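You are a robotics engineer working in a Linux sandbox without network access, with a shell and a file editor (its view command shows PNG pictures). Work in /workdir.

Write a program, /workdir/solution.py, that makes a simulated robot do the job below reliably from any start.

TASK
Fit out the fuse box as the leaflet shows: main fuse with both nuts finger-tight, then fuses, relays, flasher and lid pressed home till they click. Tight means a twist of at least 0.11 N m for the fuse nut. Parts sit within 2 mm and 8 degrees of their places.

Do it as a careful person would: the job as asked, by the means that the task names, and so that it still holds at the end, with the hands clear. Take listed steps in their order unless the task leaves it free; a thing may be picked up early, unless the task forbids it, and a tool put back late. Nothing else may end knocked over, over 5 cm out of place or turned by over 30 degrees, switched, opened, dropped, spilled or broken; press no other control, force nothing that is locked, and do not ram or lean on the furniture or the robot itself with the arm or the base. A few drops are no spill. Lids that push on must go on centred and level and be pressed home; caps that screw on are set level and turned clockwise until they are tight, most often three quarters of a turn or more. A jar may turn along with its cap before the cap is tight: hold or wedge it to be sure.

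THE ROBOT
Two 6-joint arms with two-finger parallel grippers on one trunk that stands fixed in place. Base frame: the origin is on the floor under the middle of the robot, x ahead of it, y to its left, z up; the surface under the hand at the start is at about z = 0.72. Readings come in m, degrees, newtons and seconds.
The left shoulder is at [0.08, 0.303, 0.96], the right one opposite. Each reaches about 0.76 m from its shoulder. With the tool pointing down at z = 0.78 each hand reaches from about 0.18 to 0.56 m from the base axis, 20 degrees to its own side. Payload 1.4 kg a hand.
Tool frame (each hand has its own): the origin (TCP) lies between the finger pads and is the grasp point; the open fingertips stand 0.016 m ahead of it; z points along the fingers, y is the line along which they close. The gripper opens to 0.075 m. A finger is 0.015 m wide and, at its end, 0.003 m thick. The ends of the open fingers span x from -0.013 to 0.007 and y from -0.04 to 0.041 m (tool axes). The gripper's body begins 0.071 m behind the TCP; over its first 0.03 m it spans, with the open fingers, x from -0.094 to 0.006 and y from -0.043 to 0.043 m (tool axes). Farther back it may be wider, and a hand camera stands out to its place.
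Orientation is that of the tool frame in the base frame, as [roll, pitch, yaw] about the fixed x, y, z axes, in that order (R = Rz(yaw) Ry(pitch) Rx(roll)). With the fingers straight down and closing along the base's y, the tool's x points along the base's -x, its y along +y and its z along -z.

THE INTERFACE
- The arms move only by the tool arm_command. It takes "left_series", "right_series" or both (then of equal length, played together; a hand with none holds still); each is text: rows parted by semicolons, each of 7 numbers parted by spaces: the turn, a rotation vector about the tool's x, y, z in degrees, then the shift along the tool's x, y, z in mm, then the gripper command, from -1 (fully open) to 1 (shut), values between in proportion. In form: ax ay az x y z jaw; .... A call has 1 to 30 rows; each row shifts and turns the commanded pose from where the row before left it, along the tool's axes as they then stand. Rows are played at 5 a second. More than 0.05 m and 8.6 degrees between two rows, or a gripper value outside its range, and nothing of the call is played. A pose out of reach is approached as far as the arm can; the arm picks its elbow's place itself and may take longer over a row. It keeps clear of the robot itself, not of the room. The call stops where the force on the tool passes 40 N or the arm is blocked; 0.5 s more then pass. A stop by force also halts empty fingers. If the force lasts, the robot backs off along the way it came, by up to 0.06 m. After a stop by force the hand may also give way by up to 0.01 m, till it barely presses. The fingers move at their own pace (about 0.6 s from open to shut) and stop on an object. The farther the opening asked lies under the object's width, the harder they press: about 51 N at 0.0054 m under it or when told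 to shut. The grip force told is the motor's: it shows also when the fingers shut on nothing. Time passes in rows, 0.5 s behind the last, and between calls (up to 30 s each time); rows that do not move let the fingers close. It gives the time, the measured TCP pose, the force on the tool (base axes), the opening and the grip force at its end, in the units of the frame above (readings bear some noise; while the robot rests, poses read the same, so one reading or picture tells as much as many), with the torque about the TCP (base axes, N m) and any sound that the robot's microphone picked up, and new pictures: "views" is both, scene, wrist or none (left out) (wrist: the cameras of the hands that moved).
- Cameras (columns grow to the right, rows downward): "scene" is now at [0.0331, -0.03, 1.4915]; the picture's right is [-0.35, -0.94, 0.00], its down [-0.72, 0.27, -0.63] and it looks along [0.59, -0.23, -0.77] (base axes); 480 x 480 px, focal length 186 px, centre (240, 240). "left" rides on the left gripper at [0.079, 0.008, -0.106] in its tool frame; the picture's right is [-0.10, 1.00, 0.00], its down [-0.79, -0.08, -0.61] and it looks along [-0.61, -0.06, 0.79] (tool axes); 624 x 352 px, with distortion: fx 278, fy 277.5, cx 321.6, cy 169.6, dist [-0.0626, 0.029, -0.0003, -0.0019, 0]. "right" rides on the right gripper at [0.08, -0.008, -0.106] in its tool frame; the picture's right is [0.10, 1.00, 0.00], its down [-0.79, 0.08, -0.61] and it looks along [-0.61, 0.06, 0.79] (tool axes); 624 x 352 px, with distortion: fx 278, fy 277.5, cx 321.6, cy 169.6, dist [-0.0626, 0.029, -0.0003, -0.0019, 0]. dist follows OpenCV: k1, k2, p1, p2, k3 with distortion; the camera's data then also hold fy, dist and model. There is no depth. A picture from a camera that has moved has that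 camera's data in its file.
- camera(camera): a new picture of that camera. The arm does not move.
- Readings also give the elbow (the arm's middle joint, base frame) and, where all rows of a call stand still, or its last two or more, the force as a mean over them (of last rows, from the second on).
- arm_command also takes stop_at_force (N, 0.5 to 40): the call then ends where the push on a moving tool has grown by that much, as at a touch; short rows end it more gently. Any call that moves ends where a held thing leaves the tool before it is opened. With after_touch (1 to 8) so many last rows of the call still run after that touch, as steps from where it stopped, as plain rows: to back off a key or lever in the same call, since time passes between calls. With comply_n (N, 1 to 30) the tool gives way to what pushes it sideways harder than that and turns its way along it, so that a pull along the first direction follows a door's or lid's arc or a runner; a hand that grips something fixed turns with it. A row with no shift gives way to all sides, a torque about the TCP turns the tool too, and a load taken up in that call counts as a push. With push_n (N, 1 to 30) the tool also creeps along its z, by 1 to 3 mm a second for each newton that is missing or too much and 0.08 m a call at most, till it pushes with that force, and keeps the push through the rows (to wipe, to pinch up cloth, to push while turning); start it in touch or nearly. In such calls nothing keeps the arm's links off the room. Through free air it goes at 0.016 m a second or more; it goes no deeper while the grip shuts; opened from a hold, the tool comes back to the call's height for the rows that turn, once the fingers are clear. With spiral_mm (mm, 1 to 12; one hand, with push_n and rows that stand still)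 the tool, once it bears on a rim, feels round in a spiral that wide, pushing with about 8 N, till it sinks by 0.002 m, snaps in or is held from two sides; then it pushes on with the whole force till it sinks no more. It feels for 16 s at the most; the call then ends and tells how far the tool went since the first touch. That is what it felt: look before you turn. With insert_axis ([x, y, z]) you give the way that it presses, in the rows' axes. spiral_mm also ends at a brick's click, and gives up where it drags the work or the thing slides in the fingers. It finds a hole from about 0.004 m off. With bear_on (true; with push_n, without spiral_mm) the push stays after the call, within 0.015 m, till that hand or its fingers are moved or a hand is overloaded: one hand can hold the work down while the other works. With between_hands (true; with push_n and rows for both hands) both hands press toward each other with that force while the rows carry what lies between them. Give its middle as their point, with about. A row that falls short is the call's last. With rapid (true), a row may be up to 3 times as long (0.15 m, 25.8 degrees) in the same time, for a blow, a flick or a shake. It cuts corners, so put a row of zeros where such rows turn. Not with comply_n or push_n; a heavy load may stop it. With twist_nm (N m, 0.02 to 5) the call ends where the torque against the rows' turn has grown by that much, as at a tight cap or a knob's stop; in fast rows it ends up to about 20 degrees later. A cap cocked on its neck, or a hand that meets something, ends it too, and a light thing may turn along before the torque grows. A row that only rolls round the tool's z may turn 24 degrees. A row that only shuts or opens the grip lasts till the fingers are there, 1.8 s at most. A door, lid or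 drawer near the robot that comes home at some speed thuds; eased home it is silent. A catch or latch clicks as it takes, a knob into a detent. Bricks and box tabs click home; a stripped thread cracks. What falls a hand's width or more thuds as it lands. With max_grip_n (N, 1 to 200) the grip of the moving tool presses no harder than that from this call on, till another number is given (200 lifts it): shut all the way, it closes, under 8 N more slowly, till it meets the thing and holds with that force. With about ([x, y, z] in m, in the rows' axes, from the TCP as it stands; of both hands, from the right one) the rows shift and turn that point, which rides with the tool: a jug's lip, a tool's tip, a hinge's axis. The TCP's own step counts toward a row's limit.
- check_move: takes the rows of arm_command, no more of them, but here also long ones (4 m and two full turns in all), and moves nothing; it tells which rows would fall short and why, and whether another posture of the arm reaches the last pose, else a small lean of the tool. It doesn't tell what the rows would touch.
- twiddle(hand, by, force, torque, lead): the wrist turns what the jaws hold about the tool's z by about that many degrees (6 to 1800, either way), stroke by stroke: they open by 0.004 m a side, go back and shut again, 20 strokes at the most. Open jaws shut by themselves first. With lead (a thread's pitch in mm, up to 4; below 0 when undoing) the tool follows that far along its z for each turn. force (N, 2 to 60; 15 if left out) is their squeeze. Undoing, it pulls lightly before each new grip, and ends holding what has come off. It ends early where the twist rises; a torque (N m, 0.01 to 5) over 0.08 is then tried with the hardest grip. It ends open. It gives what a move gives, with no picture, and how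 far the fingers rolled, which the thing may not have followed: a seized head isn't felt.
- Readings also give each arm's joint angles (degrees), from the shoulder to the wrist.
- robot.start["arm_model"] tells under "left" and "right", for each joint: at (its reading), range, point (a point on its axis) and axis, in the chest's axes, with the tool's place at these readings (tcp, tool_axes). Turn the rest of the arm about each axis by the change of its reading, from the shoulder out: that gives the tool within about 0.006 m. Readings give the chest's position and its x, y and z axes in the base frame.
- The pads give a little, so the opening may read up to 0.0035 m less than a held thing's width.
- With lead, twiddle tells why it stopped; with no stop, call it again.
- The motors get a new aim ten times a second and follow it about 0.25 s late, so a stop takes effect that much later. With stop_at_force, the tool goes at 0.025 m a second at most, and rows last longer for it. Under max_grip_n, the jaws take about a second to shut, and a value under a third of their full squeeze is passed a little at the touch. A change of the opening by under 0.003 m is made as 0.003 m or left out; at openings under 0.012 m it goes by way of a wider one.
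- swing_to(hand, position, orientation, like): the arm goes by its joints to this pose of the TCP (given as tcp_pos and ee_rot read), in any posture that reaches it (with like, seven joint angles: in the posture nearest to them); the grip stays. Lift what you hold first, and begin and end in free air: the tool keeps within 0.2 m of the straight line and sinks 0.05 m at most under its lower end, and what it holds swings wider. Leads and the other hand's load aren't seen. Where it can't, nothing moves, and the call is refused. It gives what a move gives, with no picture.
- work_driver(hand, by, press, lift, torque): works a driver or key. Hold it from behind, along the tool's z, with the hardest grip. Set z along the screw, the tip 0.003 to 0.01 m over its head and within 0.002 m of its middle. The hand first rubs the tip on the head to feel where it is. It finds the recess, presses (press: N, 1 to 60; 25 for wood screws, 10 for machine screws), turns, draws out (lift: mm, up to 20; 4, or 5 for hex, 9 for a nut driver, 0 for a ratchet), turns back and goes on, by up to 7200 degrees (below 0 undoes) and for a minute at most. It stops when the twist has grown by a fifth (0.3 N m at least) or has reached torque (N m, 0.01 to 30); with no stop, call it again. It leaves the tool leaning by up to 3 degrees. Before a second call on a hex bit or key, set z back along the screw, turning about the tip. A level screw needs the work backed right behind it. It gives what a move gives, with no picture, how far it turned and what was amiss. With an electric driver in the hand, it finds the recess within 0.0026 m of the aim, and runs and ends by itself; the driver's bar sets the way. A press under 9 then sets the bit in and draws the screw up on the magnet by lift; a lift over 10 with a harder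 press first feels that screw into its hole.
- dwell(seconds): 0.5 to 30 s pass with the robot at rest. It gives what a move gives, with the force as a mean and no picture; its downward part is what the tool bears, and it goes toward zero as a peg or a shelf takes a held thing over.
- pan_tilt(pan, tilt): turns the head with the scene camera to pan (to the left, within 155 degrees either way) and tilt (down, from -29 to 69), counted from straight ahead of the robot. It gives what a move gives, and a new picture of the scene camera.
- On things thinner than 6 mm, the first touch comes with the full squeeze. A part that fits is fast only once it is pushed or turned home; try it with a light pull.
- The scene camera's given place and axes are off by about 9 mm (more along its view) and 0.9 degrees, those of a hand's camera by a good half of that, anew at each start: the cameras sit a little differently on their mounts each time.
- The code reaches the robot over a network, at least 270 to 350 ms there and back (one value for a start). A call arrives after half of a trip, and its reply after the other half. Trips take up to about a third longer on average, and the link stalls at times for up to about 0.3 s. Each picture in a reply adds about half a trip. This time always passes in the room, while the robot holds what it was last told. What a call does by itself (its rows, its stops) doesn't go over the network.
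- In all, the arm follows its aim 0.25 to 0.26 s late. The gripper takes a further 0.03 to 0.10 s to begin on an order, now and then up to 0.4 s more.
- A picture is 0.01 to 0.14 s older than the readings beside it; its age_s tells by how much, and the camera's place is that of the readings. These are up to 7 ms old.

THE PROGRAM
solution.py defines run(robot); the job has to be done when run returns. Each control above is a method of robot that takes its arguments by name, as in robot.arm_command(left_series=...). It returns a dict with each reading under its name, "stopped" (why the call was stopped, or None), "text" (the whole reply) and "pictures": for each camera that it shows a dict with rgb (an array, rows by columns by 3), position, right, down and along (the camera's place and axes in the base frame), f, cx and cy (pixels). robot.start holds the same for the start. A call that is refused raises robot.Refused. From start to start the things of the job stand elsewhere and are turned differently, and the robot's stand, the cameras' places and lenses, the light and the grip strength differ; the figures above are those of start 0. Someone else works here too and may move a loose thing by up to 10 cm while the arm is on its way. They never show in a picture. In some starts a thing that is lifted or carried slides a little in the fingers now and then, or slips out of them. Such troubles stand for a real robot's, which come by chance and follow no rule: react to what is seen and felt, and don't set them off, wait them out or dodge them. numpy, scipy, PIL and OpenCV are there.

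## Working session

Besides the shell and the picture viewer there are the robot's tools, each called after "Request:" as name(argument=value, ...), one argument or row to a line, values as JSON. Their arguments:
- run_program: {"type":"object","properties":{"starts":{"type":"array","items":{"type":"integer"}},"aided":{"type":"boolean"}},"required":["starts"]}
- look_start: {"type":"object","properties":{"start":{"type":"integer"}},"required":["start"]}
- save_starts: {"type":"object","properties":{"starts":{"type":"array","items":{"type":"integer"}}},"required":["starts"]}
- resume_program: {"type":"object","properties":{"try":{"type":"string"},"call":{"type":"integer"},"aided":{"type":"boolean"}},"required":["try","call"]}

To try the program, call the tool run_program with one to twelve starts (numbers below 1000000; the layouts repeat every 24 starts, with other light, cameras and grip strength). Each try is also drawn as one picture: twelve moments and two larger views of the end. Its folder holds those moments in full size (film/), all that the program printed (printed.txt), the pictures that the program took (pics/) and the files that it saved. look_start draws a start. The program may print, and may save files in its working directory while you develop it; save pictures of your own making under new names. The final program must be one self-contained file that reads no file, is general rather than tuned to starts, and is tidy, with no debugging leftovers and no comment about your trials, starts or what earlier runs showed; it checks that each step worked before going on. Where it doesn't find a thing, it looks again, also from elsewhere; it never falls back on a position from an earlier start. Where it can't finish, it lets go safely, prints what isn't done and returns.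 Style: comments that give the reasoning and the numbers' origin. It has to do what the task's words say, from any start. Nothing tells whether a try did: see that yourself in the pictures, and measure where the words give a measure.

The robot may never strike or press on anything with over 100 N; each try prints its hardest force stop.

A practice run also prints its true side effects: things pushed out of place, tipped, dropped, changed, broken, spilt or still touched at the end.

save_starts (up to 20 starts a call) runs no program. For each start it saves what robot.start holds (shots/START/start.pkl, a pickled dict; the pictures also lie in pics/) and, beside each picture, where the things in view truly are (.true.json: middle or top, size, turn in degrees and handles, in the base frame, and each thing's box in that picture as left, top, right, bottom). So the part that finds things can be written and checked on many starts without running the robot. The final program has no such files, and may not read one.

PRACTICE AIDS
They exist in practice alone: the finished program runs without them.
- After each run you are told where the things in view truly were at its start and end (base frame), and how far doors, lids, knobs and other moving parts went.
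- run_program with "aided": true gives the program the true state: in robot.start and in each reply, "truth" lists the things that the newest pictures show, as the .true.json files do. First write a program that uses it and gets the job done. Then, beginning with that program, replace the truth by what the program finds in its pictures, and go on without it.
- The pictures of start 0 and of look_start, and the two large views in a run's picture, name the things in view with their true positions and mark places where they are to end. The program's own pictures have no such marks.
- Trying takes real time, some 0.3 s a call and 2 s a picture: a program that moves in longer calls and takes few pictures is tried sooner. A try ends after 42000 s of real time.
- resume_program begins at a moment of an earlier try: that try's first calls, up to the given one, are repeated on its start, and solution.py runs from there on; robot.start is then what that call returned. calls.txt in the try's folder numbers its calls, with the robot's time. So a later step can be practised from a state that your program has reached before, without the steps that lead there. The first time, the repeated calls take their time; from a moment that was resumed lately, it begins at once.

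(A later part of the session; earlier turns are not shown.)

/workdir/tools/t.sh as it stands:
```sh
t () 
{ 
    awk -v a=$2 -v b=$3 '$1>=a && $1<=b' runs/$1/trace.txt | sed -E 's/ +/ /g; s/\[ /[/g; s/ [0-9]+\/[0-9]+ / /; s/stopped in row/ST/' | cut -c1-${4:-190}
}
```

```bash
cd /workdir; tools/st 066; grep -hE 'FOUND|LAY|TROUBLE' runs/066_start1010/log.txt runs/066_start1006/log.txt runs/066_start1025/log.txt runs/066_start1050/log.txt| cut -c1-100; tools/st 064 | grep -v '1004\|1010' | cut -c1-700
```

```text
066_start1006 calls 251 sim 561 PLPLP !90/16[left arm was stopped: stopped in row 8 (left hand): held thi] PLPLPLPM.5=flasher
066_start1010 calls 292 sim 690 PLPLPLPLPLPL !242/47[flasher could not be brought to its seat]
066_start1025 calls 140 sim 306 PLPM.5=flasher
066_start1050 calls 184 sim 428 P !22/6[flasher or block is not where it was] PLPLPM.5=flasher
[16 5 38] FOUND flasher 0.73 [ 0.49 -0.13  0.74] [0.11 0.98 0.17]
[30 7 67] LAY flasher [0.32 0.02 0.73] [-0.52  0.86  0.  ]
[58 12 128] FOUND flasher 0.79 [0.32 0.   0.73] [0.82 0.57 0.  ]
[72 14 159] LAY flasher [0.32 0.02 0.73] [ 0.97 -0.23  0.  ]
[97 19 219] FOUND flasher 0.75 [0.32 0.02 0.73] [ 0.97 -0.26  0.  ]
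[109 21 248] LAY flasher [0.32 0.02 0.73] [ 0.45 -0.89  0.  ]
[133 26 306] FOUND flasher 0.77 [0.32 0.03 0.73] [ 0.87 -0.5  -0.  ]
[144 28 332] LAY flasher [0.32 0.02 0.73] [ 0.21 -0.98  0.  ]
[169 33 393] FOUND flasher 0.73 [0.32 0.02 0.73] [-0.08  1.   -0.  ]
[182 35 423] LAY flasher [0.32 0.02 0.73] [0.46 0.89 0.  ]
[206 40 481] FOUND flasher 0.74 [0.32 0.   0.73] [ 1.   -0.08 -0.  ]
[217 42 509] LAY flasher [0.32 0.02 0.73] [ 0.61 -0.8   0.  ]
[242 47 569] FOUND flasher 0.76 [0.32 0.02 0.73] [ 0.65 -0.76 -0.  ]
[242 47 569] TROUBLE the flasher could not be brought to its seat 
[263 52 623] FOUND flasher 0.75 [0.32 0.02 0.73] [ 0.65 -0.76 -0.  ]
[274 54 651] LAY flasher [0.32 0.02 0.73] [-0.13 -0.99  0.  ]
[17 5 40] FOUND flasher 0.83 [ 0.21 -0.16  0.73] [ 0.71  0.71 -0.  ]
[28 7 65] LAY flasher [0.34 0.1  0.73] [0.7  0.72 0.  ]
[53 9 123] LAY flasher [0.34 0.1  0.75] [ 0. -0.  1.]
[76 14 178] FOUND flasher 0.60 [0.37 0.14 0.73] [ 1. -0. -0.]
[90 16 213] TROUBLE the left arm was stopped: stopped in row 8 (left hand): the held thing left the 
[109 21 251] FOUND flasher 0.63 [0.39 0.12 0.73] [ 0.16  0.99 -0.  ]
[124 23 290] LAY flasher [0.34 0.1  0.73] [0.15 0.99 0.  ]
[143 25 331] LAY flasher [0.26 0.12 0.76] [ 0.  0. -1.]
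[165 30 378] FOUND flasher 0.47 [0.26 0.11 0.73] [-0.  0. -1.]
[177 32 404] LAY flasher [0.34 0.1  0.73] [ 0.  0. -1.]
[16 5 38] FOUND flasher 0.71 [ 0.56 -0.24  0.73] [ 0.  1. -0.]
[34 7 72] LAY flasher [ 0.26 -0.02  0.75] [ 0.  0. -1.]
[65 14 154] FOUND flasher 0.40 [ 0.26 -0.02  0.73] [-0.  0. -1.]
[17 5 44] FOUND flasher 0.51 [0.35 0.07 0.73] [-0.31  0.95 -0.  ]
[22 6 65] TROUBLE the flasher or the block is not where it was 
[43 11 110] FOUND flasher 0.56 [0.35 0.07 0.73] [-0.28  0.96 -0.  ]
[59 13 150] LAY flasher [ 0.28 -0.06  0.76] [ 0. -0.  1.]
[81 18 197] FOUND flasher 0.60 [ 0.28 -0.06  0.74] [0. 0. 1.]
[95 20 234] LAY flasher [ 0.28 -0.06  0.75] [0. 1. 0.]
[118 25 288] FOUND flasher 0.46 [ 0.29 -0.09  0.73] [ 0. -0. -1.]
064_start1006 calls 2249 sim 4845 |found@248 |gathered@248 PLP...=mainfus P..s13xs=leftnut P..s13xsxs=rightnu PM.5=30Acart PM.4=40Acart PM.5=hornrel PM.5=fanrela PLPM.11=pumprel PLPM.7=flasher PLPM.5=10A#1 PLPM.5=15A#2 PLPM.5=20A#3 PLPM.4=10A#4 PLPM.4=30A#5 PM.4=15A#6 PM.5=5A#7 PLPM.5=20A#8 P !2143/653[left arm was stopped: stopped in row 8 (left hand): held thi] PLP.8=lid
064_start1025 calls 2304 sim 4865 |found@410 |gathered@410 PLP..=mainfus P..s13=leftnut P..s13xsxs=rightnu PLPM.5=30Acart PLPM.4=40Acart PM.5=hornrel PLPM.5=fanrela PM.5=pumprel PLPM.4=flasher PM.5=10A#1 PM.5=15A#2 PLPM.5=20A#3 PLPM.4=10A#4 PM.4=30A#5 PLPM.5=15A#6 PLPM.5=5A#7 PLPM.5=20A#8 P.10=lid
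064_start1030 calls 2265 sim 4795 |found@248 |gathered@248 PLP...=mainfus P..s13=leftnut P..s14=rightnu PM.5=30Acart PM.5=40Acart PM.5=hornrel PM.5=fanrela PLPM.5=pumprel PLPM.6=flasher PLPM.5=10A#1 PM.6=15A#2 PLPM.5=20A#3 PLPM.6=10A#4 PLPM.4=30A#5 PLPM.4=15A#6 PM.6=5A#7 PLPM.6=20A#8 PLP.9=lid
064_start1045 calls 2292 sim 4787 |found@247 |gathered@247 PLP...=mainfus P..s13=leftnut PLP..s14=rightnu PLPM.5=30Acart PLPM.5=40Acart PLPM.5=hornrel PLP !1136/301[fan relay or block is not where it was] PoPM !1192/312[fan relay may be held wrong way round] LPM.5=fanrela PLPM.5=pumprel PLPM.5=flasher PM.5=10A#1 PM.5=15A#2 PLPM.5=20A#3 PLPM.5=10A#4 PLPM.5=30A#5 PLPM.5=15A#6 PLPM.5=5A#7 PLPM.5=20A#8 PLP.9=lid
064_start1050 calls 2733 sim 6111 |found@554 DDDPLD|gathered@724 PLP...=mainfus PLP..s13=leftnut P..s13xs4=rightnu PM.5=30Acart PLPM.5=40Acart PLPM.5=hornrel PLPM.5=fanrela PLPM.5=pumprel PM.5=flasher PM.4=10A#1 PLPM.5=15A#2 PM.4=20A#3 PLPM.5=10A#4 PLPM.4=30A#5 PLPM.4=15A#6 PLPM.5=5A#7 PLPM.4=20A#8 P.9=lid
064_start1055 calls 2422 sim 5115 |found@250 D|gathered@281 P...=mainfus PLP..s12=leftnut PLP..s13=rightnu PLPM.4=30Acart PLP !983/260[left arm was stopped: stopped in row 8 (left hand): held thi] PLPM !1038/269[left arm was stopped: stopped in row 30 (left hand): held th] PoPoPM.5=40Acart PM.5=hornrel PLPM.5=fanrela PLPM.5=pumprel P !1426/382[flasher or block is not where it was] PLPM.5=flasher PLPM.5=10A#1 PM.4=15A#2 PLPM.5=20A#3 PLPLPM.4=10A#4 PLPM.4=30A#5 PLPM.5=15A#6 PLPM.4=5A#7 PLPM.5=20A#8 PLP.9=lid
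```

Request:
run_program(
  starts=[100,101,102,103,104,105,106,107],
)

```text
start 100: the program ran to its end; ended at 4938 s after 2330 calls; force stops 0; side effects: none; picture: runs/067_start100/film.png
truly, at the start (base frame, m): main fuse middle [0.287, 0.334, 0.726], turned -20.0 degrees; ten amp fuse middle [0.289, 0.04, 0.722], turned 79.0 degrees; fifteen amp fuse middle [0.221, -0.149, 0.722], turned -150.0 degrees; twenty amp fuse middle [0.66, -0.144, 0.722], turned 133.0 degrees; ten amp fuse middle [0.537, -0.106, 0.722], turned -80.0 degrees; thirty amp fuse middle [0.365, 0.134, 0.722], turned 130.0 degrees; fifteen amp fuse middle [0.318, -0.234, 0.722], turned 129.0 degrees; five amp fuse middle [0.415, -0.37, 0.722], turned 156.0 degrees; twenty amp fuse middle [0.305, -0.176, 0.722], turned 99.0 degrees; horn relay middle [0.579, -0.269, 0.734], turned 42.0 degrees; fan relay middle [0.307, -0.102, 0.734], turned -176.0 degrees; pump relay middle [0.483, -0.43, 0.734], turned -65.0 degrees; flasher unit middle [0.609, 0.039, 0.734], turned 100.0 degrees; cartridge fuse middle [0.57, -0.022, 0.726], turned 63.0 degrees; cartridge fuse middle [0.35, -0.008, 0.726], turned 149.0 degrees; fuse nut middle [0.372, 0.244, 0.725], turned -70.0 degrees
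truly, at the end (base frame, m): main fuse middle [0.469, -0.003, 0.757], turned 80.0 degrees; ten amp fuse middle [0.434, 0.057, 0.751], turned -100.0 degrees; fifteen amp fuse middle [0.441, 0.097, 0.751], turned -99.0 degrees; twenty amp fuse middle [0.438, 0.077, 0.751], turned -99.0 degrees; ten amp fuse middle [0.444, 0.117, 0.751], turned -100.0 degrees; thirty amp fuse middle [0.431, 0.038, 0.751], turned 81.0 degrees; fifteen amp fuse middle [0.428, 0.018, 0.751], turned -100.0 degrees; five amp fuse middle [0.425, -0.002, 0.751], turned -100.0 degrees; twenty amp fuse middle [0.421, -0.022, 0.751], turned -99.0 degrees; horn relay middle [0.53, 0.102, 0.755], turned -100.0 degrees; fan relay middle [0.522, 0.056, 0.755], turned -99.0 degrees; pump relay middle [0.514, 0.009, 0.755], turned -100.0 degrees; flasher unit middle [0.507, -0.036, 0.756], turned 83.0 degrees; cartridge fuse middle [0.488, 0.113, 0.747], turned 80.0 degrees; cartridge fuse middle [0.482, 0.076, 0.747], turned 80.0 degrees; fuse nut middle [0.473, 0.023, 0.758], turned 110.0 degrees
The fuse box is fitted out.

start 101: the program ran to its end; ended at 6001 s after 3106 calls; force stops 0; side effects: none; picture: runs/067_start101/film.png
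truly, at the start (base frame, m): main fuse middle [0.367, 0.21, 0.726], turned 35.0 degrees; ten amp fuse middle [0.377, -0.076, 0.722], turned 37.0 degrees; fifteen amp fuse middle [0.613, -0.09, 0.722], turned 98.0 degrees; twenty amp fuse middle [0.309, -0.254, 0.722], turned 107.0 degrees; ten amp fuse middle [0.623, -0.134, 0.722], turned 75.0 degrees; thirty amp fuse middle [0.346, -0.017, 0.722], turned -69.0 degrees; fifteen amp fuse middle [0.513, -0.388, 0.722], turned 54.0 degrees; five amp fuse middle [0.263, -0.136, 0.722], turned 107.0 degrees; twenty amp fuse middle [0.579, -0.354, 0.722], turned 54.0 degrees; horn relay middle [0.268, -0.308, 0.734], turned 99.0 degrees; fan relay middle [0.38, 0.037, 0.734], turned 89.0 degrees; pump relay middle [0.632, -0.015, 0.734], turned 119.0 degrees; flasher unit middle [0.317, -0.125, 0.734], turned 177.0 degrees; cartridge fuse middle [0.255, -0.256, 0.726], turned 68.0 degrees; cartridge fuse middle [0.394, 0.082, 0.726], turned 97.0 degrees; fuse nut middle [0.391, 0.403, 0.725], turned -76.0 degrees
truly, at the end (base frame, m): main fuse middle [0.51, -0.027, 0.757], turned 78.0 degrees; ten amp fuse middle [0.49, 0.093, 0.751], turned -102.0 degrees; fifteen amp fuse middle [0.47, -0.005, 0.751], turned 78.0 degrees; twenty amp fuse middle [0.482, 0.054, 0.751], turned -102.0 degrees; ten amp fuse middle [0.477, 0.035, 0.751], turned -102.0 degrees; thirty amp fuse middle [0.473, 0.015, 0.751], turned -102.0 degrees; fifteen amp fuse middle [0.486, 0.074, 0.751], turned -102.0 degrees; five amp fuse middle [0.465, -0.024, 0.751], turned 78.0 degrees; twenty amp fuse middle [0.461, -0.044, 0.751], turned -102.0 degrees; horn relay middle [0.575, 0.075, 0.755], turned -101.0 degrees; fan relay middle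 [0.565, 0.029, 0.755], turned -102.0 degrees; pump relay middle [0.556, -0.017, 0.755], turned -102.0 degrees; flasher unit middle [0.546, -0.062, 0.756], turned 80.0 degrees; cartridge fuse middle [0.534, 0.088, 0.747], turned -102.0 degrees; cartridge fuse middle [0.526, 0.051, 0.748], turned -102.0 degrees; fuse nut middle [0.505, -0.051, 0.758], turned 175.0 degrees
The fuse box is fitted out.

start 102: the program ran to its end; ended at 4758 s after 2308 calls; force stops 0; side effects: none; picture: runs/067_start102/film.png
truly, at the start (base frame, m): main fuse middle [0.308, 0.297, 0.726], turned 177.0 degrees; fifteen amp fuse middle [0.624, -0.208, 0.722], turned -118.0 degrees; twenty amp fuse middle [0.632, 0.095, 0.722], turned 103.0 degrees; ten amp fuse middle [0.297, -0.085, 0.722], turned -36.0 degrees; thirty amp fuse middle [0.565, -0.24, 0.722], turned -7.0 degrees; five amp fuse middle [0.523, 0.022, 0.722], turned -38.0 degrees; twenty amp fuse middle [0.275, 0.063, 0.722], turned 8.0 degrees; horn relay middle [0.37, -0.259, 0.734], turned 6.0 degrees; fan relay middle [0.258, 0.113, 0.734], turned -31.0 degrees; pump relay middle [0.619, -0.274, 0.734], turned -111.0 degrees; flasher unit middle [0.24, 0.009, 0.734], turned -146.0 degrees; cartridge fuse middle [0.567, 0.046, 0.726], turned -84.0 degrees; cartridge fuse middle [0.46, -0.259, 0.726], turned -179.0 degrees; fuse nut middle [0.54, 0.162, 0.725], turned 129.0 degrees; fuse nut middle [0.291, 0.238, 0.725], turned 128.0 degrees; fuse box lid middle [0.486, 0.418, 0.749], turned -77.0 degrees
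truly, at the end (base frame, m): main fuse middle [0.449, 0.104, 0.757], turned 97.0 degrees; ten amp fuse middle [0.398, 0.152, 0.751], turned 97.0 degrees; fifteen amp fuse middle [0.393, 0.191, 0.751], turned 98.0 degrees; twenty amp fuse middle [0.408, 0.072, 0.751], turned 97.0 degrees; ten amp fuse middle [0.391, 0.211, 0.751], turned 97.0 degrees; thirty amp fuse middle [0.4, 0.132, 0.751], turned 97.0 degrees; fifteen amp fuse middle [0.403, 0.112, 0.751], turned 97.0 degrees; five amp fuse middle [0.406, 0.092, 0.751], turned 97.0 degrees; twenty amp fuse middle [0.395, 0.172, 0.751], turned 97.0 degrees; horn relay middle [0.477, 0.223, 0.755], turned -82.0 degrees; fan relay middle [0.483, 0.176, 0.755], turned -82.0 degrees; pump relay middle [0.489, 0.129, 0.755], turned -82.0 degrees; flasher unit middle [0.495, 0.084, 0.756], turned 97.0 degrees; cartridge fuse middle [0.434, 0.221, 0.747], turned 98.0 degrees; cartridge fuse middle [0.438, 0.183, 0.747], turned 98.0 degrees; fuse nut middle [0.452, 0.08, 0.758], turned -16.0 degrees
The fuse box is fitted out.

start 103: the program ran to its end; ended at 6248 s after 2904 calls; force stops 0; side effects: none; picture: runs/067_start103/film.png
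truly, at the start (base frame, m): main fuse middle [0.426, 0.167, 0.726], turned 49.0 degrees; ten amp fuse middle [0.594, -0.263, 0.722], turned -3.0 degrees; fifteen amp fuse middle [0.593, -0.115, 0.722], turned 14.0 degrees; twenty amp fuse middle [0.566, -0.175, 0.722], turned 174.0 degrees; thirty amp fuse middle [0.466, -0.185, 0.722], turned 79.0 degrees; fifteen amp fuse middle [0.287, -0.033, 0.722], turned -17.0 degrees; five amp fuse middle [0.575, -0.303, 0.722], turned -120.0 degrees; twenty amp fuse middle [0.34, -0.044, 0.722], turned -145.0 degrees; horn relay middle [0.268, -0.388, 0.734], turned 152.0 degrees; fan relay middle [0.356, 0.004, 0.734], turned 76.0 degrees; pump relay middle [0.664, -0.446, 0.734], turned -153.0 degrees; flasher unit middle [0.64, -0.129, 0.734], turned -2.0 degrees; cartridge fuse middle [0.567, -0.367, 0.726], turned -125.0 degrees; cartridge fuse middle [0.5, 0.071, 0.73], turned 59.0 degrees; fuse nut middle [0.581, 0.088, 0.725], turned -8.0 degrees; fuse nut middle [0.35, -0.102, 0.725], turned 113.0 degrees
truly, at the end (base frame, m): main fuse middle [0.477, -0.088, 0.757], turned -99.0 degrees; ten amp fuse middle [0.441, -0.028, 0.751], turned 81.0 degrees; fifteen amp fuse middle [0.435, -0.067, 0.751], turned 81.0 degrees; twenty amp fuse middle [0.429, -0.107, 0.751], turned 81.0 degrees; ten amp fuse middle [0.451, 0.031, 0.751], turned -99.0 degrees; thirty amp fuse middle [0.438, -0.048, 0.751], turned 81.0 degrees; fifteen amp fuse middle [0.447, 0.012, 0.751], turned -99.0 degrees; five amp fuse middle [0.432, -0.087, 0.751], turned 81.0 degrees; twenty amp fuse middle [0.444, -0.008, 0.751], turned 81.0 degrees; horn relay middle [0.537, 0.018, 0.755], turned -99.0 degrees; fan relay middle [0.529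, -0.029, 0.755], turned -99.0 degrees; pump relay middle [0.522, -0.075, 0.755], turned -99.0 degrees; flasher unit middle [0.515, -0.12, 0.756], turned -101.0 degrees; cartridge fuse middle [0.495, 0.029, 0.747], turned -99.0 degrees; cartridge fuse middle [0.489, -0.009, 0.747], turned -99.0 degrees; fuse nut middle [0.481, -0.062, 0.758], turned 180.0 degrees
Not done: lid

start 104: the program ran to its end; ended at 5139 s after 2444 calls; force stops 0; side effects: none; picture: runs/067_start104/film.png
truly, at the start (base frame, m): main fuse middle [0.453, 0.252, 0.726], turned 51.0 degrees; ten amp fuse middle [0.664, -0.14, 0.722], turned -14.0 degrees; fifteen amp fuse middle [0.55, -0.239, 0.728], turned -9.0 degrees; twenty amp fuse middle [0.63, -0.333, 0.722], turned 144.0 degrees; ten amp fuse middle [0.374, -0.255, 0.722], turned 21.0 degrees; thirty amp fuse middle [0.463, -0.236, 0.726], turned -99.0 degrees; fifteen amp fuse middle [0.447, -0.598, 0.722], turned -151.0 degrees; twenty amp fuse middle [0.629, -0.48, 0.722], turned -106.0 degrees; horn relay middle [0.414, -0.531, 0.734], turned 82.0 degrees; fan relay middle [0.318, -0.123, 0.734], turned 78.0 degrees; pump relay middle [0.598, -0.54, 0.734], turned -150.0 degrees; flasher unit middle [0.367, -0.133, 0.734], turned 107.0 degrees; cartridge fuse middle [0.274, -0.373, 0.726], turned 37.0 degrees; cartridge fuse middle [0.646, -0.181, 0.726], turned -6.0 degrees; fuse nut middle [0.49, 0.046, 0.725], turned 114.0 degrees; fuse nut middle [0.374, -0.086, 0.725], turned 9.0 degrees
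truly, at the end (base frame, m): main fuse middle [0.507, -0.164, 0.757], turned -99.0 degrees; ten amp fuse middle [0.472, -0.104, 0.751], turned 81.0 degrees; fifteen amp fuse middle [0.466, -0.144, 0.751], turned 81.0 degrees; twenty amp fuse middle [0.475, -0.084, 0.751], turned 81.0 degrees; ten amp fuse middle [0.481, -0.045, 0.752], turned 81.0 degrees; thirty amp fuse middle [0.469, -0.124, 0.751], turned 81.0 degrees; fifteen amp fuse middle [0.478, -0.065, 0.751], turned 81.0 degrees; horn relay middle [0.567, -0.059, 0.755], turned -99.0 degrees; fan relay middle [0.56, -0.105, 0.755], turned -99.0 degrees; pump relay middle [0.552, -0.152, 0.755], turned -99.0 degrees; flasher unit middle [0.545, -0.197, 0.756], turned -100.0 degrees; cartridge fuse middle [0.526, -0.048, 0.747], turned -99.0 degrees; fuse box lid middle [0.514, -0.121, 0.772], turned 81.0 degrees; fuse block middle [0.483, -0.375, 0.728], turned -99.0 degrees; short lead boot middle [0.549, 0.542, 0.728], turned 171.0 degrees; long lead boot middle [0.587, 0.482, 0.728], turned -9.0 degrees
The fuse box is fitted out.

start 105: the program ran to its end; ended at 4523 s after 2165 calls; force stops 0; side effects: none; picture: runs/067_start105/film.png
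truly, at the start (base frame, m): main fuse middle [0.306, 0.247, 0.726], turned -127.0 degrees; ten amp fuse middle [0.669, -0.098, 0.722], turned -81.0 degrees; fifteen amp fuse middle [0.356, -0.167, 0.722], turned 173.0 degrees; twenty amp fuse middle [0.455, -0.267, 0.722], turned -64.0 degrees; ten amp fuse middle [0.328, -0.013, 0.722], turned -112.0 degrees; thirty amp fuse middle [0.574, 0.223, 0.722], turned 35.0 degrees; fifteen amp fuse middle [0.382, -0.019, 0.722], turned -34.0 degrees; five amp fuse middle [0.704, -0.066, 0.722], turned 56.0 degrees; twenty amp fuse middle [0.314, 0.112, 0.722], turned -101.0 degrees; horn relay middle [0.536, 0.04, 0.736], turned -86.0 degrees; fan relay middle [0.655, 0.182, 0.734], turned 38.0 degrees; pump relay middle [0.639, 0.102, 0.734], turned 173.0 degrees; flasher unit middle [0.677, -0.242, 0.734], turned -82.0 degrees; cartridge fuse middle [0.378, 0.136, 0.726], turned -20.0 degrees; cartridge fuse middle [0.576, 0.17, 0.726], turned -145.0 degrees; fuse nut middle [0.375, 0.207, 0.725], turned 28.0 degrees
truly, at the end (base frame, m): main fuse middle [0.48, 0.123, 0.757], turned 95.0 degrees; ten amp fuse middle [0.432, 0.172, 0.751], turned -84.0 degrees; fifteen amp fuse middle [0.436, 0.132, 0.751], turned -84.0 degrees; twenty amp fuse middle [0.43, 0.192, 0.751], turned -84.0 degrees; ten amp fuse middle [0.426, 0.232, 0.751], turned -84.0 degrees; thirty amp fuse middle [0.434, 0.152, 0.751], turned -84.0 degrees; fifteen amp fuse middle [0.428, 0.212, 0.751], turned -84.0 degrees; five amp fuse middle [0.438, 0.112, 0.751], turned -84.0 degrees; twenty amp fuse middle [0.439, 0.092, 0.751], turned -84.0 degrees; horn relay middle [0.512, 0.24, 0.755], turned -84.0 degrees; fan relay middle [0.517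, 0.194, 0.755], turned -84.0 degrees; pump relay middle [0.521, 0.147, 0.755], turned -84.0 degrees; flasher unit middle [0.526, 0.101, 0.756], turned -85.0 degrees; cartridge fuse middle [0.469, 0.24, 0.747], turned 96.0 degrees; cartridge fuse middle [0.473, 0.202, 0.747], turned 95.0 degrees; fuse nut middle [0.483, 0.099, 0.758], turned -179.0 degrees
The fuse box is fitted out.

start 106: the program ran to its end; ended at 4944 s after 2337 calls; force stops 0; side effects: none; picture: runs/067_start106/film.png
truly, at the start (base frame, m): main fuse middle [0.422, 0.164, 0.726], turned 2.0 degrees; ten amp fuse middle [0.281, -0.294, 0.722], turned -150.0 degrees; fifteen amp fuse middle [0.376, 0.018, 0.722], turned -173.0 degrees; twenty amp fuse middle [0.379, -0.297, 0.722], turned 146.0 degrees; ten amp fuse middle [0.646, -0.134, 0.722], turned -70.0 degrees; thirty amp fuse middle [0.494, -0.154, 0.722], turned 67.0 degrees; fifteen amp fuse middle [0.526, -0.134, 0.73], turned 159.0 degrees; five amp fuse middle [0.403, -0.111, 0.722], turned 71.0 degrees; twenty amp fuse middle [0.292, -0.023, 0.722], turned -80.0 degrees; horn relay middle [0.695, -0.232, 0.734], turned -118.0 degrees; fan relay middle [0.57, -0.453, 0.734], turned -119.0 degrees; pump relay middle [0.353, -0.169, 0.734], turned 3.0 degrees; flasher unit middle [0.322, -0.213, 0.734], turned 148.0 degrees; cartridge fuse middle [0.611, -0.026, 0.726], turned 17.0 degrees; fuse nut middle [0.585, 0.208, 0.725], turned 173.0 degrees; fuse nut middle [0.608, 0.024, 0.725], turned 49.0 degrees
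truly, at the end (base frame, m): main fuse middle [0.494, -0.062, 0.757], turned -96.0 degrees; ten amp fuse middle [0.454, -0.005, 0.751], turned -96.0 degrees; fifteen amp fuse middle [0.451, -0.045, 0.751], turned 84.0 degrees; twenty amp fuse middle [0.446, -0.084, 0.751], turned 84.0 degrees; ten amp fuse middle [0.46, 0.055, 0.752], turned -96.0 degrees; thirty amp fuse middle [0.453, -0.025, 0.751], turned 84.0 degrees; fifteen amp fuse middle [0.458, 0.035, 0.751], turned -96.0 degrees; five amp fuse middle [0.448, -0.065, 0.751], turned 84.0 degrees; twenty amp fuse middle [0.456, 0.015, 0.751], turned -96.0 degrees; horn relay middle [0.547, 0.046, 0.755], turned -96.0 degrees; fan relay middle [0.542, -0.001, 0.755], turned -96.0 degrees; pump relay middle [0.538, -0.047, 0.755], turned -96.0 degrees; flasher unit middle [0.533, -0.093, 0.756], turned 84.0 degrees; cartridge fuse middle [0.505, 0.055, 0.747], turned -96.0 degrees; cartridge fuse middle [0.501, 0.017, 0.747], turned -95.0 degrees; fuse nut middle [0.491, -0.087, 0.758], turned 169.0 degrees
The fuse box is fitted out.

start 107: the program ran to its end; ended at 5946 s after 2953 calls; force stops 0; side effects: none; picture: runs/067_start107/film.png
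truly, at the start (base frame, m): main fuse middle [0.376, 0.184, 0.726], turned -157.0 degrees; ten amp fuse middle [0.458, 0.093, 0.722], turned 142.0 degrees; fifteen amp fuse middle [0.439, 0.027, 0.722], turned 178.0 degrees; twenty amp fuse middle [0.761, -0.171, 0.722], turned 153.0 degrees; ten amp fuse middle [0.427, 0.125, 0.722], turned 43.0 degrees; thirty amp fuse middle [0.718, 0.154, 0.722], turned -165.0 degrees; fifteen amp fuse middle [0.654, -0.008, 0.722], turned 143.0 degrees; five amp fuse middle [0.333, 0.04, 0.722], turned 114.0 degrees; twenty amp fuse middle [0.41, 0.038, 0.722], turned -163.0 degrees; horn relay middle [0.565, -0.04, 0.737], turned -83.0 degrees; fan relay middle [0.53, 0.22, 0.737], turned 97.0 degrees; pump relay middle [0.633, -0.349, 0.734], turned -17.0 degrees; flasher unit middle [0.358, -0.16, 0.734], turned 94.0 degrees; cartridge fuse middle [0.5, -0.332, 0.726], turned 111.0 degrees; cartridge fuse middle [0.437, -0.024, 0.726], turned -107.0 degrees; fuse nut middle [0.548, 0.31, 0.725], turned 115.0 degrees
truly, at the end (base frame, m): main fuse middle [0.547, 0.049, 0.757], turned 98.0 degrees; ten amp fuse middle [0.497, 0.097, 0.751], turned -83.0 degrees; fifteen amp fuse middle [0.492, 0.136, 0.751], turned -83.0 degrees; twenty amp fuse middle [0.507, 0.017, 0.751], turned -83.0 degrees; ten amp fuse middle [0.489, 0.156, 0.751], turned -83.0 degrees; thirty amp fuse middle [0.5, 0.077, 0.751], turned -83.0 degrees; fifteen amp fuse middle [0.502, 0.057, 0.751], turned -83.0 degrees; five amp fuse middle [0.505, 0.037, 0.751], turned -83.0 degrees; twenty amp fuse middle [0.494, 0.117, 0.751], turned 97.0 degrees; horn relay middle [0.576, 0.167, 0.755], turned -83.0 degrees; fan relay middle [0.582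, 0.12, 0.755], turned -83.0 degrees; pump relay middle [0.587, 0.074, 0.755], turned -83.0 degrees; flasher unit middle [0.593, 0.028, 0.756], turned 97.0 degrees; cartridge fuse middle [0.533, 0.166, 0.747], turned -83.0 degrees; cartridge fuse middle [0.538, 0.128, 0.747], turned -82.0 degrees; fuse nut middle [0.551, 0.025, 0.758], turned 18.0 degrees
The fuse box is fitted out.
```

```bash
cd /workdir; pkill -f 'seq 1 1300'; sort -k3 -n /tmp/mem.txt | head -3; awk 'NR%60==0' /tmp/mem.txt; tools/st 067 | cut -c1-1100
```

```text
04:16:42 2683 1301 373 357 355 354 354 323 317 294 20 3.38
04:16:52 2615 1368 382 376 367 355 323 317 294 262 20 3.55
05:29:01 2609 1375 377 371 356 328 323 319 295 263 21 0.28
04:14:52 2208 1776 288 284 284 283 283 280 275 271 20 0.67
04:24:53 2573 1410 377 370 356 328 323 318 294 262 20 0.38
04:34:55 2574 1410 377 370 356 328 323 318 294 262 21 0.96
04:44:56 2588 1396 377 370 356 328 323 318 294 262 21 0.58
04:54:58 2575 1409 377 371 356 328 323 318 294 263 21 0.55
05:04:59 2584 1399 377 371 356 328 323 318 295 263 21 0.34
05:15:00 2598 1386 377 371 356 328 323 318 295 263 21 0.12
05:25:01 2596 1388 377 371 356 328 323 318 295 263 21 0.20
05:35:02 2282 1702 371 356 328 323 319 295 263 21 16 0.52
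05:45:03 1449 2534 356 323 295 263 20 16 16 15 15 0.01
05:55:04 1140 2843 323 295 284 16 16 15 15 15 4 0.01
06:05:05 1143 2841 323 295 284 16 16 15 15 15 4 0.13
067_start100 calls 2306 sim 4927 |found@254 |gathered@254 PLP..=mainfus P.14s13xs=leftnut P..s13=rightnu PLPM.6=30Acart PLPM !1100/330[left hand missed 40 A cartridge] LPM.5=40Acart PM.5=hornrel PLPM.5=fanrela PM.11=pumprel P !1483/455[flasher or block is not where it was] PLPM.6=flasher PLPM.5=10A#1 PM.4=15A#2 PLPM.5=20A#3 PLPM.5=10A#4 PM.4=30A#5 PM.5=15A#6 PM.5=5A#7 PM.5=20A#8 P.9=lid
067_start101 calls 3082 sim 5992 |found@251 PL|gathered@281 P.7=mainfus P !396/108[fingers missed left nut] P !439/114[fingers missed left nut] PLP..s25=leftnut P..s14xsxsx=rightnu PLPM.5=30Acart PoPLPM.4=40Acart PM.38 !1819/623[horn relay did not go in] LP.5=hornrel PM.5=fanrela PLPM.5=pumprel PM.5=flasher PLPM.5=10A#1 PM.5=15A#2 PM.5=20A#3 PLPM.5=10A#4 PM.4=30A#5 PLPM.4=15A#6 PM.5=5A#7 PM.4=20A#8 PoP !2922/952[left arm was stopped: stopped in row 8 (left hand): held thi] P.9=lid
067_start102 calls 2284 sim 4748 |found@251 |gathered@251 P...=mainfus P..s13=leftnut P..s14=rightnu PLPM.5=30Acart PM.6=40Acart PM.5=hornrel PM.5=fanrela PM.5=pumprel PLPM.5=flasher PM.5=10A#1 PLPM.5=15A#2 PLPM.5=20A#3 PLPM.5=10A#4 PLPM.5=30A#5 PLPM.5=15A#6 PLPM.5=5A#7 PLPM.5=20A#8 P.9=lid
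067_start103 calls 2877 sim 6227 |found@256 |gathered@256 PLP..=mainfus PLP..s12xsss=leftnut P.5s14=rightnu PM.5=30Acart PLPM.4=40Acart PLPM.5=hornrel PM.5=fanrela PLPM.5=pumprel PLPM.5=flasher PM.4=10A#1 PLPM.4=15A#2 PM.5=20A#3 PLPM.4=10A#4 PLPM.4=30A#5 PLPM.7=15A#6 PLPM.5=5A#7 PLPM.5=20A#8 P !2350/663[left arm was stopped: stopped in row 11 (left hand): held th]  !2620/750[lid was not found]  !2877/833[lid was not found]
067_start104 calls 2420 sim 5129 |found@251 |gathered@251 P !256/83[main fuse or block is not where it was] PLP...=mainfus P..s14=leftnut PLP.8s13=rightnu PLPM.4=30Acart PLPM.5=40Acart PLPM.5=hornrel PLPM.5=fanrela PLPM.5=pumprel PM.5=flasher PLPM.4=10A#1 PLPM.10=15A#2 PLPM.4=20A#3 PLPM.5=10A#4 PLPM.5=30A#5 PLPM.4=15A#6 PLPM.5=5A#7 PLPM.5=20A#8 PLP.8=lid
067_start105 calls 2138 sim 4508 |found@254 D|gathered@286 P..=mainfus PLP..s15=leftnut P..s13=rightnu PLPM.5=30Acart PLPM.6=40Acart PLPM.5=hornrel PLPM.5=fanrela PLPM.5=pumprel PLPM.4=flasher PM.4=10A#1 PM.5=15A#2 PM.4=20A#3 PLPM.5=10A#4 PLPM.5=30A#5 PM.5=15A#6 PLPM.5=5A#7 PM.5=20A#8 P.9=lid
067_start106 calls 2313 sim 4934 |found@250 |gathered@250 PLP..=mainfus P.5s17=leftnut PLP !694/221[out of right arm's reach] P..s13xs=rightnu PLPM.5=30Acart PLPM.5=40Acart PLPM.5=hornrel PLPM.5=fanrela PM.5=pumprel PM.5=flasher PLPM.4=10A#1 PM.5=15A#2 PM.5=20A#3 PM.5=10A#4 PLPM.5=30A#5 PM.5=15A#6 PLPM.5=5A#7 PLPM.5=20A#8 P.9=lid
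067_start107 calls 2925 sim 5936 |found@253 DDPLDD|gathered@410 P.5=mainfus P..s7xs24=leftnut P..s4xs29xsxsxsx=rightnu PLPM.5=30Acart PM.8=40Acart PLPM.5=hornrel PLPM.5=fanrela PLPM.5=pumprel PM.5=flasher PLPM.5=10A#1 PM.5=15A#2 PM.5=20A#3 PLPLPM.4=10A#4 PLPM.5=30A#5 PM.5=15A#6 PM.5=5A#7 PLPM.5=20A#8 P.9=lid
```

```bash
cd /workdir; tools/l 067_start103 2325 2880 'print|settle|kick|faces' 150 | head -50; source tools/t.sh; t 067_start103 2344 2353 250; grep -B6 -A4 'held thing left' runs/067_start101/log.txt runs/064_start1006/log.txt | grep -v 'settle\|kick' | cut -c24-170
```

```text
[2325 660 5042] box [5 7 8 9 10 11 12 13] [0.62 -0.11 -0.58 0.2 -0.04 -0.06]
[2325 660 5042] at [-0.06 -1.06 0 ] [-0.41 0.42 0.35] [0.12 0.32 6.36] heard: snap
[2327 661 5047] RESULT 20 A#8
[2327 661 5047] checkpoint done 20 A#8
[2327 661 5047] PICK lid left [0 0 1] [0 1 0] 30 0 0.0115 0.0660
[2332 662 5061] locate lid 0.96 shown 1.00 True [-0.21 0.85 -0.04] [0.02 0.65 -0.47]
[2339 663 5072] locate lid 0.97 shown 1.00 True [0.15 -0.1 0.03] [-0.01 -0.39 -0.61]
[2346 663 5083] shut left 0.0494 0.0500
[2350 663 5093] TROUBLE the left arm was stopped: stopped in row 11 (left hand): the held thing left the tool; the commanded pose is now the measured 
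[2350 663 5093] checkpoint trouble
[2445 693 5282] cand dark lid 0.58 [56.91 163.24 23.75] True -0.31
[2531 721 5476] cand dark lid 0.15 [61.09 147.31 23.97] True -0.27
[2535 722 5493] cand dark lid 0.16 [61.67 147.61 23.97] True -0.28
[2535 722 5493] cand dark lid 0.16 [61.67 147.61 23.97] True -0.28
[2538 723 5504] cand dark lid 0.21 [59.41 149.05 24.14] True -0.17
[2620 750 5674] FOUND lid
[2620 750 5674] TROUBLE the lid was not found 
[2620 750 5674] checkpoint trouble
[2707 777 5859] cand dark lid 0.50 [57.16 162.41 23.75] True -0.31
[2710 778 5871] cand dark lid 0.16 [59.06 146.93 23.93] True -0.39
[2710 778 5871] cand dark lid 0.16 [59.06 146.93 23.93] True -0.39
[2877 833 6227] FOUND lid
[2877 833 6227] TROUBLE the lid was not found 
[2877 833 6227] checkpoint trouble
2344 5080.2 send l tip [645.17 220.38 770.18] q [8.33 68.43 44.72 40.01 93.11 5.39] F [0. 0. -0.5] M [0. 0. -0.01] op 0.0658 0.1 
2345 5081.5 send l tip [645.23 220.71 769.64] q [8.3 68.5 44.69 39.99 93.13 5.42] F [0.6 -0.4 -0.5] M [0. 0.01 -0.01] op 0.0658 0.1 
2346 5083.2 send l tip [645.23 220.4 769.72] q [8.31 68.49 44.69 39.99 93.08 5.43] F [0.19 0.34 0.31] M [-0.08 0. 0.02] op 0.0494 52.9 
2347 5085.7 send l tip [632.75 221.33 802.1 ] q [8.38 64.13 45.42 45.11 93.11 5.5 ] F [-4.5 1.7 -1.7] M [0.02 -0.01 0.03] op 0.0491 50.4 
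2348 5089.5 send l tip [538.21 21.79 862.94] q [31.89 53.49 51.49 50.79 101.89 22.21] F [1.2 -0.6 -0.2] M [0.02 0.01 -0.01] op 0.0 40.6 ST 11 (left hand): the held thing left the tool; the commanded pose is now the measured one stopped in row 11 (lef
2349 5090.6 rebase l tip [537.9 21.26 862.86] q [31.96 53.49 51.49 50.79 101.91 22.24] F [0.5 0. 0.9] M [0.03 0.05 0.01] op 0.0 40.3 
2350 5093.1 send l tip [599.64 127.46 865.19] q [18.82 57.71 43.4 53.41 97.29 13.09] F [-1.5 0.6 -0.3] M [-0.02 -0.05 0.03] op 0.0 40.5 
2351 5094.2 send l tip [599.76 127.73 865.28] q [18.82 57.68 43.46 53.35 97.4 13.09] F [0.1 0.1 0.8] M [-0.02 0. 0. ] op 0.0 40.8 
2352 5095.7 send l tip [600.01 128.15 865.18] q [18.78 57.68 43.49 53.3 97.41 13.11] F [0.08 -0.01 -0.2 ] M [-0.03 -0.01 0.01] op 0.006 0.0 
2353 5096.7 send r tip [248.03 -362.12 938.42] q [-10.91 -5.17 115.8 72.2 91.21 -28.59] F [0.7 1.1 0.2] M [0.05 0.03 0.01] op 0.0081 0.1 
xt-[1258 398 2644] box [ 0  1  3 12 13 14] [ 0.32 -1.9   0.28  0.05 -0.01  0.  ]
xt-[1259 399 2646] box [ 0  1  3 12 13] [ 0.42 -0.67 -0.23  0.16  0.11 -0.19]
xt-[1260 400 2647] box [ 0  1  3  4 12 13] [ 0.01 -0.06 -0.04  0.16  0.07 -0.18]
xt-[1262 400 2651]   turn 5 0.0137 0.64 [-1.8 -1.3  0.2] 0.11 
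xt-[1263 400 2653]   turn 15 0.0138 0.61 [ 0.3 -0.6  1.3] 0.0 
xt:[1265 400 2657]   OFF the nut 25 0.0 stopped in row 6 (right hand): the held thing left the tool; the commanded pose is now the measured one
xt-[1267 400 2661] stroke 2165 50 snap 15 [ 18.14  58.62  69.97  43.43  41.25 -82.53] [ 24.17  40.66 112.02 -19.83  67.85 -19.97]
xt-[1275 401 2678] box [ 0  1  3  4  8 12] [-0.9   0.13  0.03  0.15  0.14  0.  ]
xt-[1276 402 2680] box [ 0  1  3  4 12 13 14] [-0.34 -0.67  0.13  0.05  0.04  0.06]

xt-[1282 408 2690] box [ 0  1  3  4  7  8 12 13] [-0.06 -0.63 -0.1   0.13  0.16 -0.1 ]
xt-[1283 409 2692] box [ 0  1  3  4 12 13] [ 0.15 -1.42 -0.15  0.09  0.18 -0.02]
xt-[1284 410 2694] box [ 0  1  3  4 12 13 14] [ 0.31 -1.27  0.22  0.05  0.04 -0.05]
xt-[1286 410 2698]   turn 5 0.0137 1.15 [-2.5 -0.9 -1.5] 0.16 
xt-[1287 410 2700]   turn 15 0.0138 0.18 [-1.7 -2.3  1.6] 0.0 
xt:[1289 410 2703]   OFF the nut 25 0.0 stopped in row 5 (right hand): the held thing left the tool; the commanded pose is now the measured one
xt-[1291 410 2707] stroke 2150 120 snap -0 [ 26.88  46.03  89.47  15.37  73.85 -27.49] [ 35.51  66.15  48.4   66.94 118.87  98.49]
xt-[1298 411 2722] box [ 3  6  7  8  9 10 11 12 13 14] [ 0.66 -0.83  0.46 -0.08  0.14 -0.18]
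xt-[1299 412 2724] box [ 3  6  7  8  9 10 11 12 13 14] [ 0.53 -1.28  0.18 -0.14  0.21 -0.11]
xt-[1300 413 2726] box [ 7  8  9 10 11 12 13 14] [ 0.12 -0.01 -0.08 -0.01 -0.01 -0.15]
xt-[1301 414 2727] box [ 7  8  9 10 11 12 13 14] [ 0.48 -0.58  0.05 -0.03  0.   -0.15]
xt-[1303 414 2731]   turn 5 0.0122 1.50 [-0.5  0.   0.6] 0.18 
xt:[1305 414 2733]   OFF the nut 15 0.0 stopped in row 5 (right hand): the held thing left the tool; the commanded pose is now the measured one
xt-[1309 414 2745] RESULT right nut
xt-[1309 414 2745] checkpoint done right nut
xt-[1309 414 2745] PICK 30 A cartridge right [ 1. -0. -0.] [ 0.  0. -1.] 0 0 0.0100 0.0380
xt-[1313 415 2755] locate 30 A cartridge 0.98 shown 1.00 True [1.32 0.7  0.07] [ 0.11 -0.03  0.83]

xt-[2898 949 5648] locate lid 0.95 shown 1.00 False [-0.84  0.63 -0.16] [ 0.16 -0.44  0.53]
xt-[2911 949 5666] shut left 0.0493 0.0500
xt-[2917 951 5679] held left 3.00 [ 0.62 -0.69 -0.17]
xt-[2917 951 5679] checkpoint above lid
xt-[2920 952 5686] box
xt:[2922 952 5690] TROUBLE the left arm was stopped: stopped in row 8 (left hand): the held thing left the tool; the commanded pose is now the meas
xt-[2922 952 5690] checkpoint trouble
xt:[2928 952 5699] PICTURE short stopped in row 8 (left hand): the held thing left the tool; the commanded pose is now the measured one [ 0.71  7.1
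xt:[2931 953 5705] PICTURE short stopped in row 8 (left hand): the held thing left the tool; the commanded pose is now the measured one [ 1.31  6.8
xt-[2936 955 5718] faces lid [0.  1.2]
xt-[3018 982 5872] faces lid [0.66 2.43]
xt-[3018 982 5872] faces lid [0.   1.42]
xt-[3018 982 5872] faces lid [0.32 0.98]

txt-[562 167 1359] box [ 0  1  2  3  4 10 12 13 14] [ 0.49 -0.03  0.54  0.08  0.07  0.22]
txt-[563 168 1361] box [ 0  1  3 11 12 13 14] [ 0.46 -0.68  0.38  0.09  0.24  0.19]
txt-[564 169 1363] box [ 0  1  3 10 11 12 13 14] [ 0.91 -0.96  0.62  0.03  0.12  0.27]
txt-[566 169 1367]   turn 5 0.0125 1.42 [ 0.9 -1.6  4.4] 0.3 
txt:[568 169 1370]   OFF the nut 15 0.0 stopped in row 5 (right hand): the held thing left the tool; the commanded pose is now the measured one
txt-[570 169 1374] stroke 2165 50 snap 5 [ 31.23  49.51  80.22  46.9   81.08 -77.42] [ 30.45  49.44  80.56  40.15  86.5  -28.04]
txt-[574 170 1382] box [ 0  1  2  3 11 12 13 14] [0.03 0.82 0.27 0.17 0.05 0.14]
txt-[575 171 1384] box [ 1  2  3 11 12 13 14] [ 0.38  0.23  0.77  0.3  -0.    0.06]

txt-[852 261 2053] box [ 0  1  2 12 13 14] [ 1.1  -2.95  1.14 -0.31 -0.01  1.11]
txt-[853 262 2055] box [ 0  1  2 12 14] [ 0.52 -1.84  0.74 -0.06  0.1   0.57]
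txt-[854 263 2056] box
txt-[856 263 2060]   turn 5 0.0121 1.47 [-0.3 -1.7  1.7] 0.14 
txt-[857 263 2062]   turn 15 0.0126 1.28 [-0.8 -2.5  2.5] 0.3 
txt:[859 263 2066]   OFF the nut 25 0.0 stopped in row 5 (right hand): the held thing left the tool; the commanded pose is now the measured one
txt-[861 263 2070] stroke 2190 145 snap 15 [ 14.35  35.87 111.13  13.97  54.79 -63.47] [ 35.31  48.47  86.28  52.2  130.38  99.06]
txt-[865 264 2080] box [ 3  7  8  9 11 12 13 14] [ 0.49 -0.79  0.23  0.06  0.08 -0.18]
txt-[866 265 2081] box [ 3  7  8  9 10 11 12 13 14] [ 0.53 -0.72  0.2   0.08  0.13  0.07]
txt-[867 266 2083] box [ 3  7  8  9 10 11 12 13 14] [0.27 0.1  0.07 0.1  0.19 0.19]
txt-[868 267 2084] box [ 3  7  8  9 10 11 12 13 14] [ 0.2  -0.08  0.17  0.12  0.18  0.13]
txt-[870 267 2088]   turn 5 0.0138 0.87 [-0.7 -0.7 -0.4] 0.11 
txt:[872 267 2091]   OFF the nut 15 0.0 stopped in row 6 (right hand): the held thing left the tool; the commanded pose is now the measured one
txt-[874 267 2095] stroke 2160 115 snap -15 [ 18.55  29.79 125.58 -11.55  70.72 -28.71] [ 35.31  48.47  86.28  52.2  130.38  99.06]
txt-[878 268 2106] box [ 3  4  5  7  8  9 10 11 12 13 14] [-0.62  0.46 -0.28  0.02  0.15  0.18]
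txt-[879 269 2108] box [ 4  5  6  7  8  9 10 11 12 13 14] [ 0.07  1.72 -0.63  0.13 -0.14  0.01]

txt-[2129 651 4615] PICK lid left [-0. -0.  1.] [1. 0. 0.] 30 0 0.0115 0.0305
txt-[2134 652 4628] locate lid 0.86 shown 1.00 True [-0.5   1.66 -0.12] [0.04 0.59 0.04]
txt-[2136 653 4632] locate lid 0.87 shown 1.00 True [-0.19  0.28 -0.05] [-0.03  0.03  0.01]
txt-[2141 653 4641] shut left 0.0134 0.0145
txt:[2143 653 4645] TROUBLE the left arm was stopped: stopped in row 8 (left hand): the held thing left the tool; the commanded pose is now the mea
txt-[2143 653 4645] checkpoint trouble
txt-[2156 656 4668] faces lid [0.77 2.18]
txt-[2156 656 4668] faces lid [0.26 1.24]
txt-[2156 656 4668] faces lid [0.45 1.24]
```

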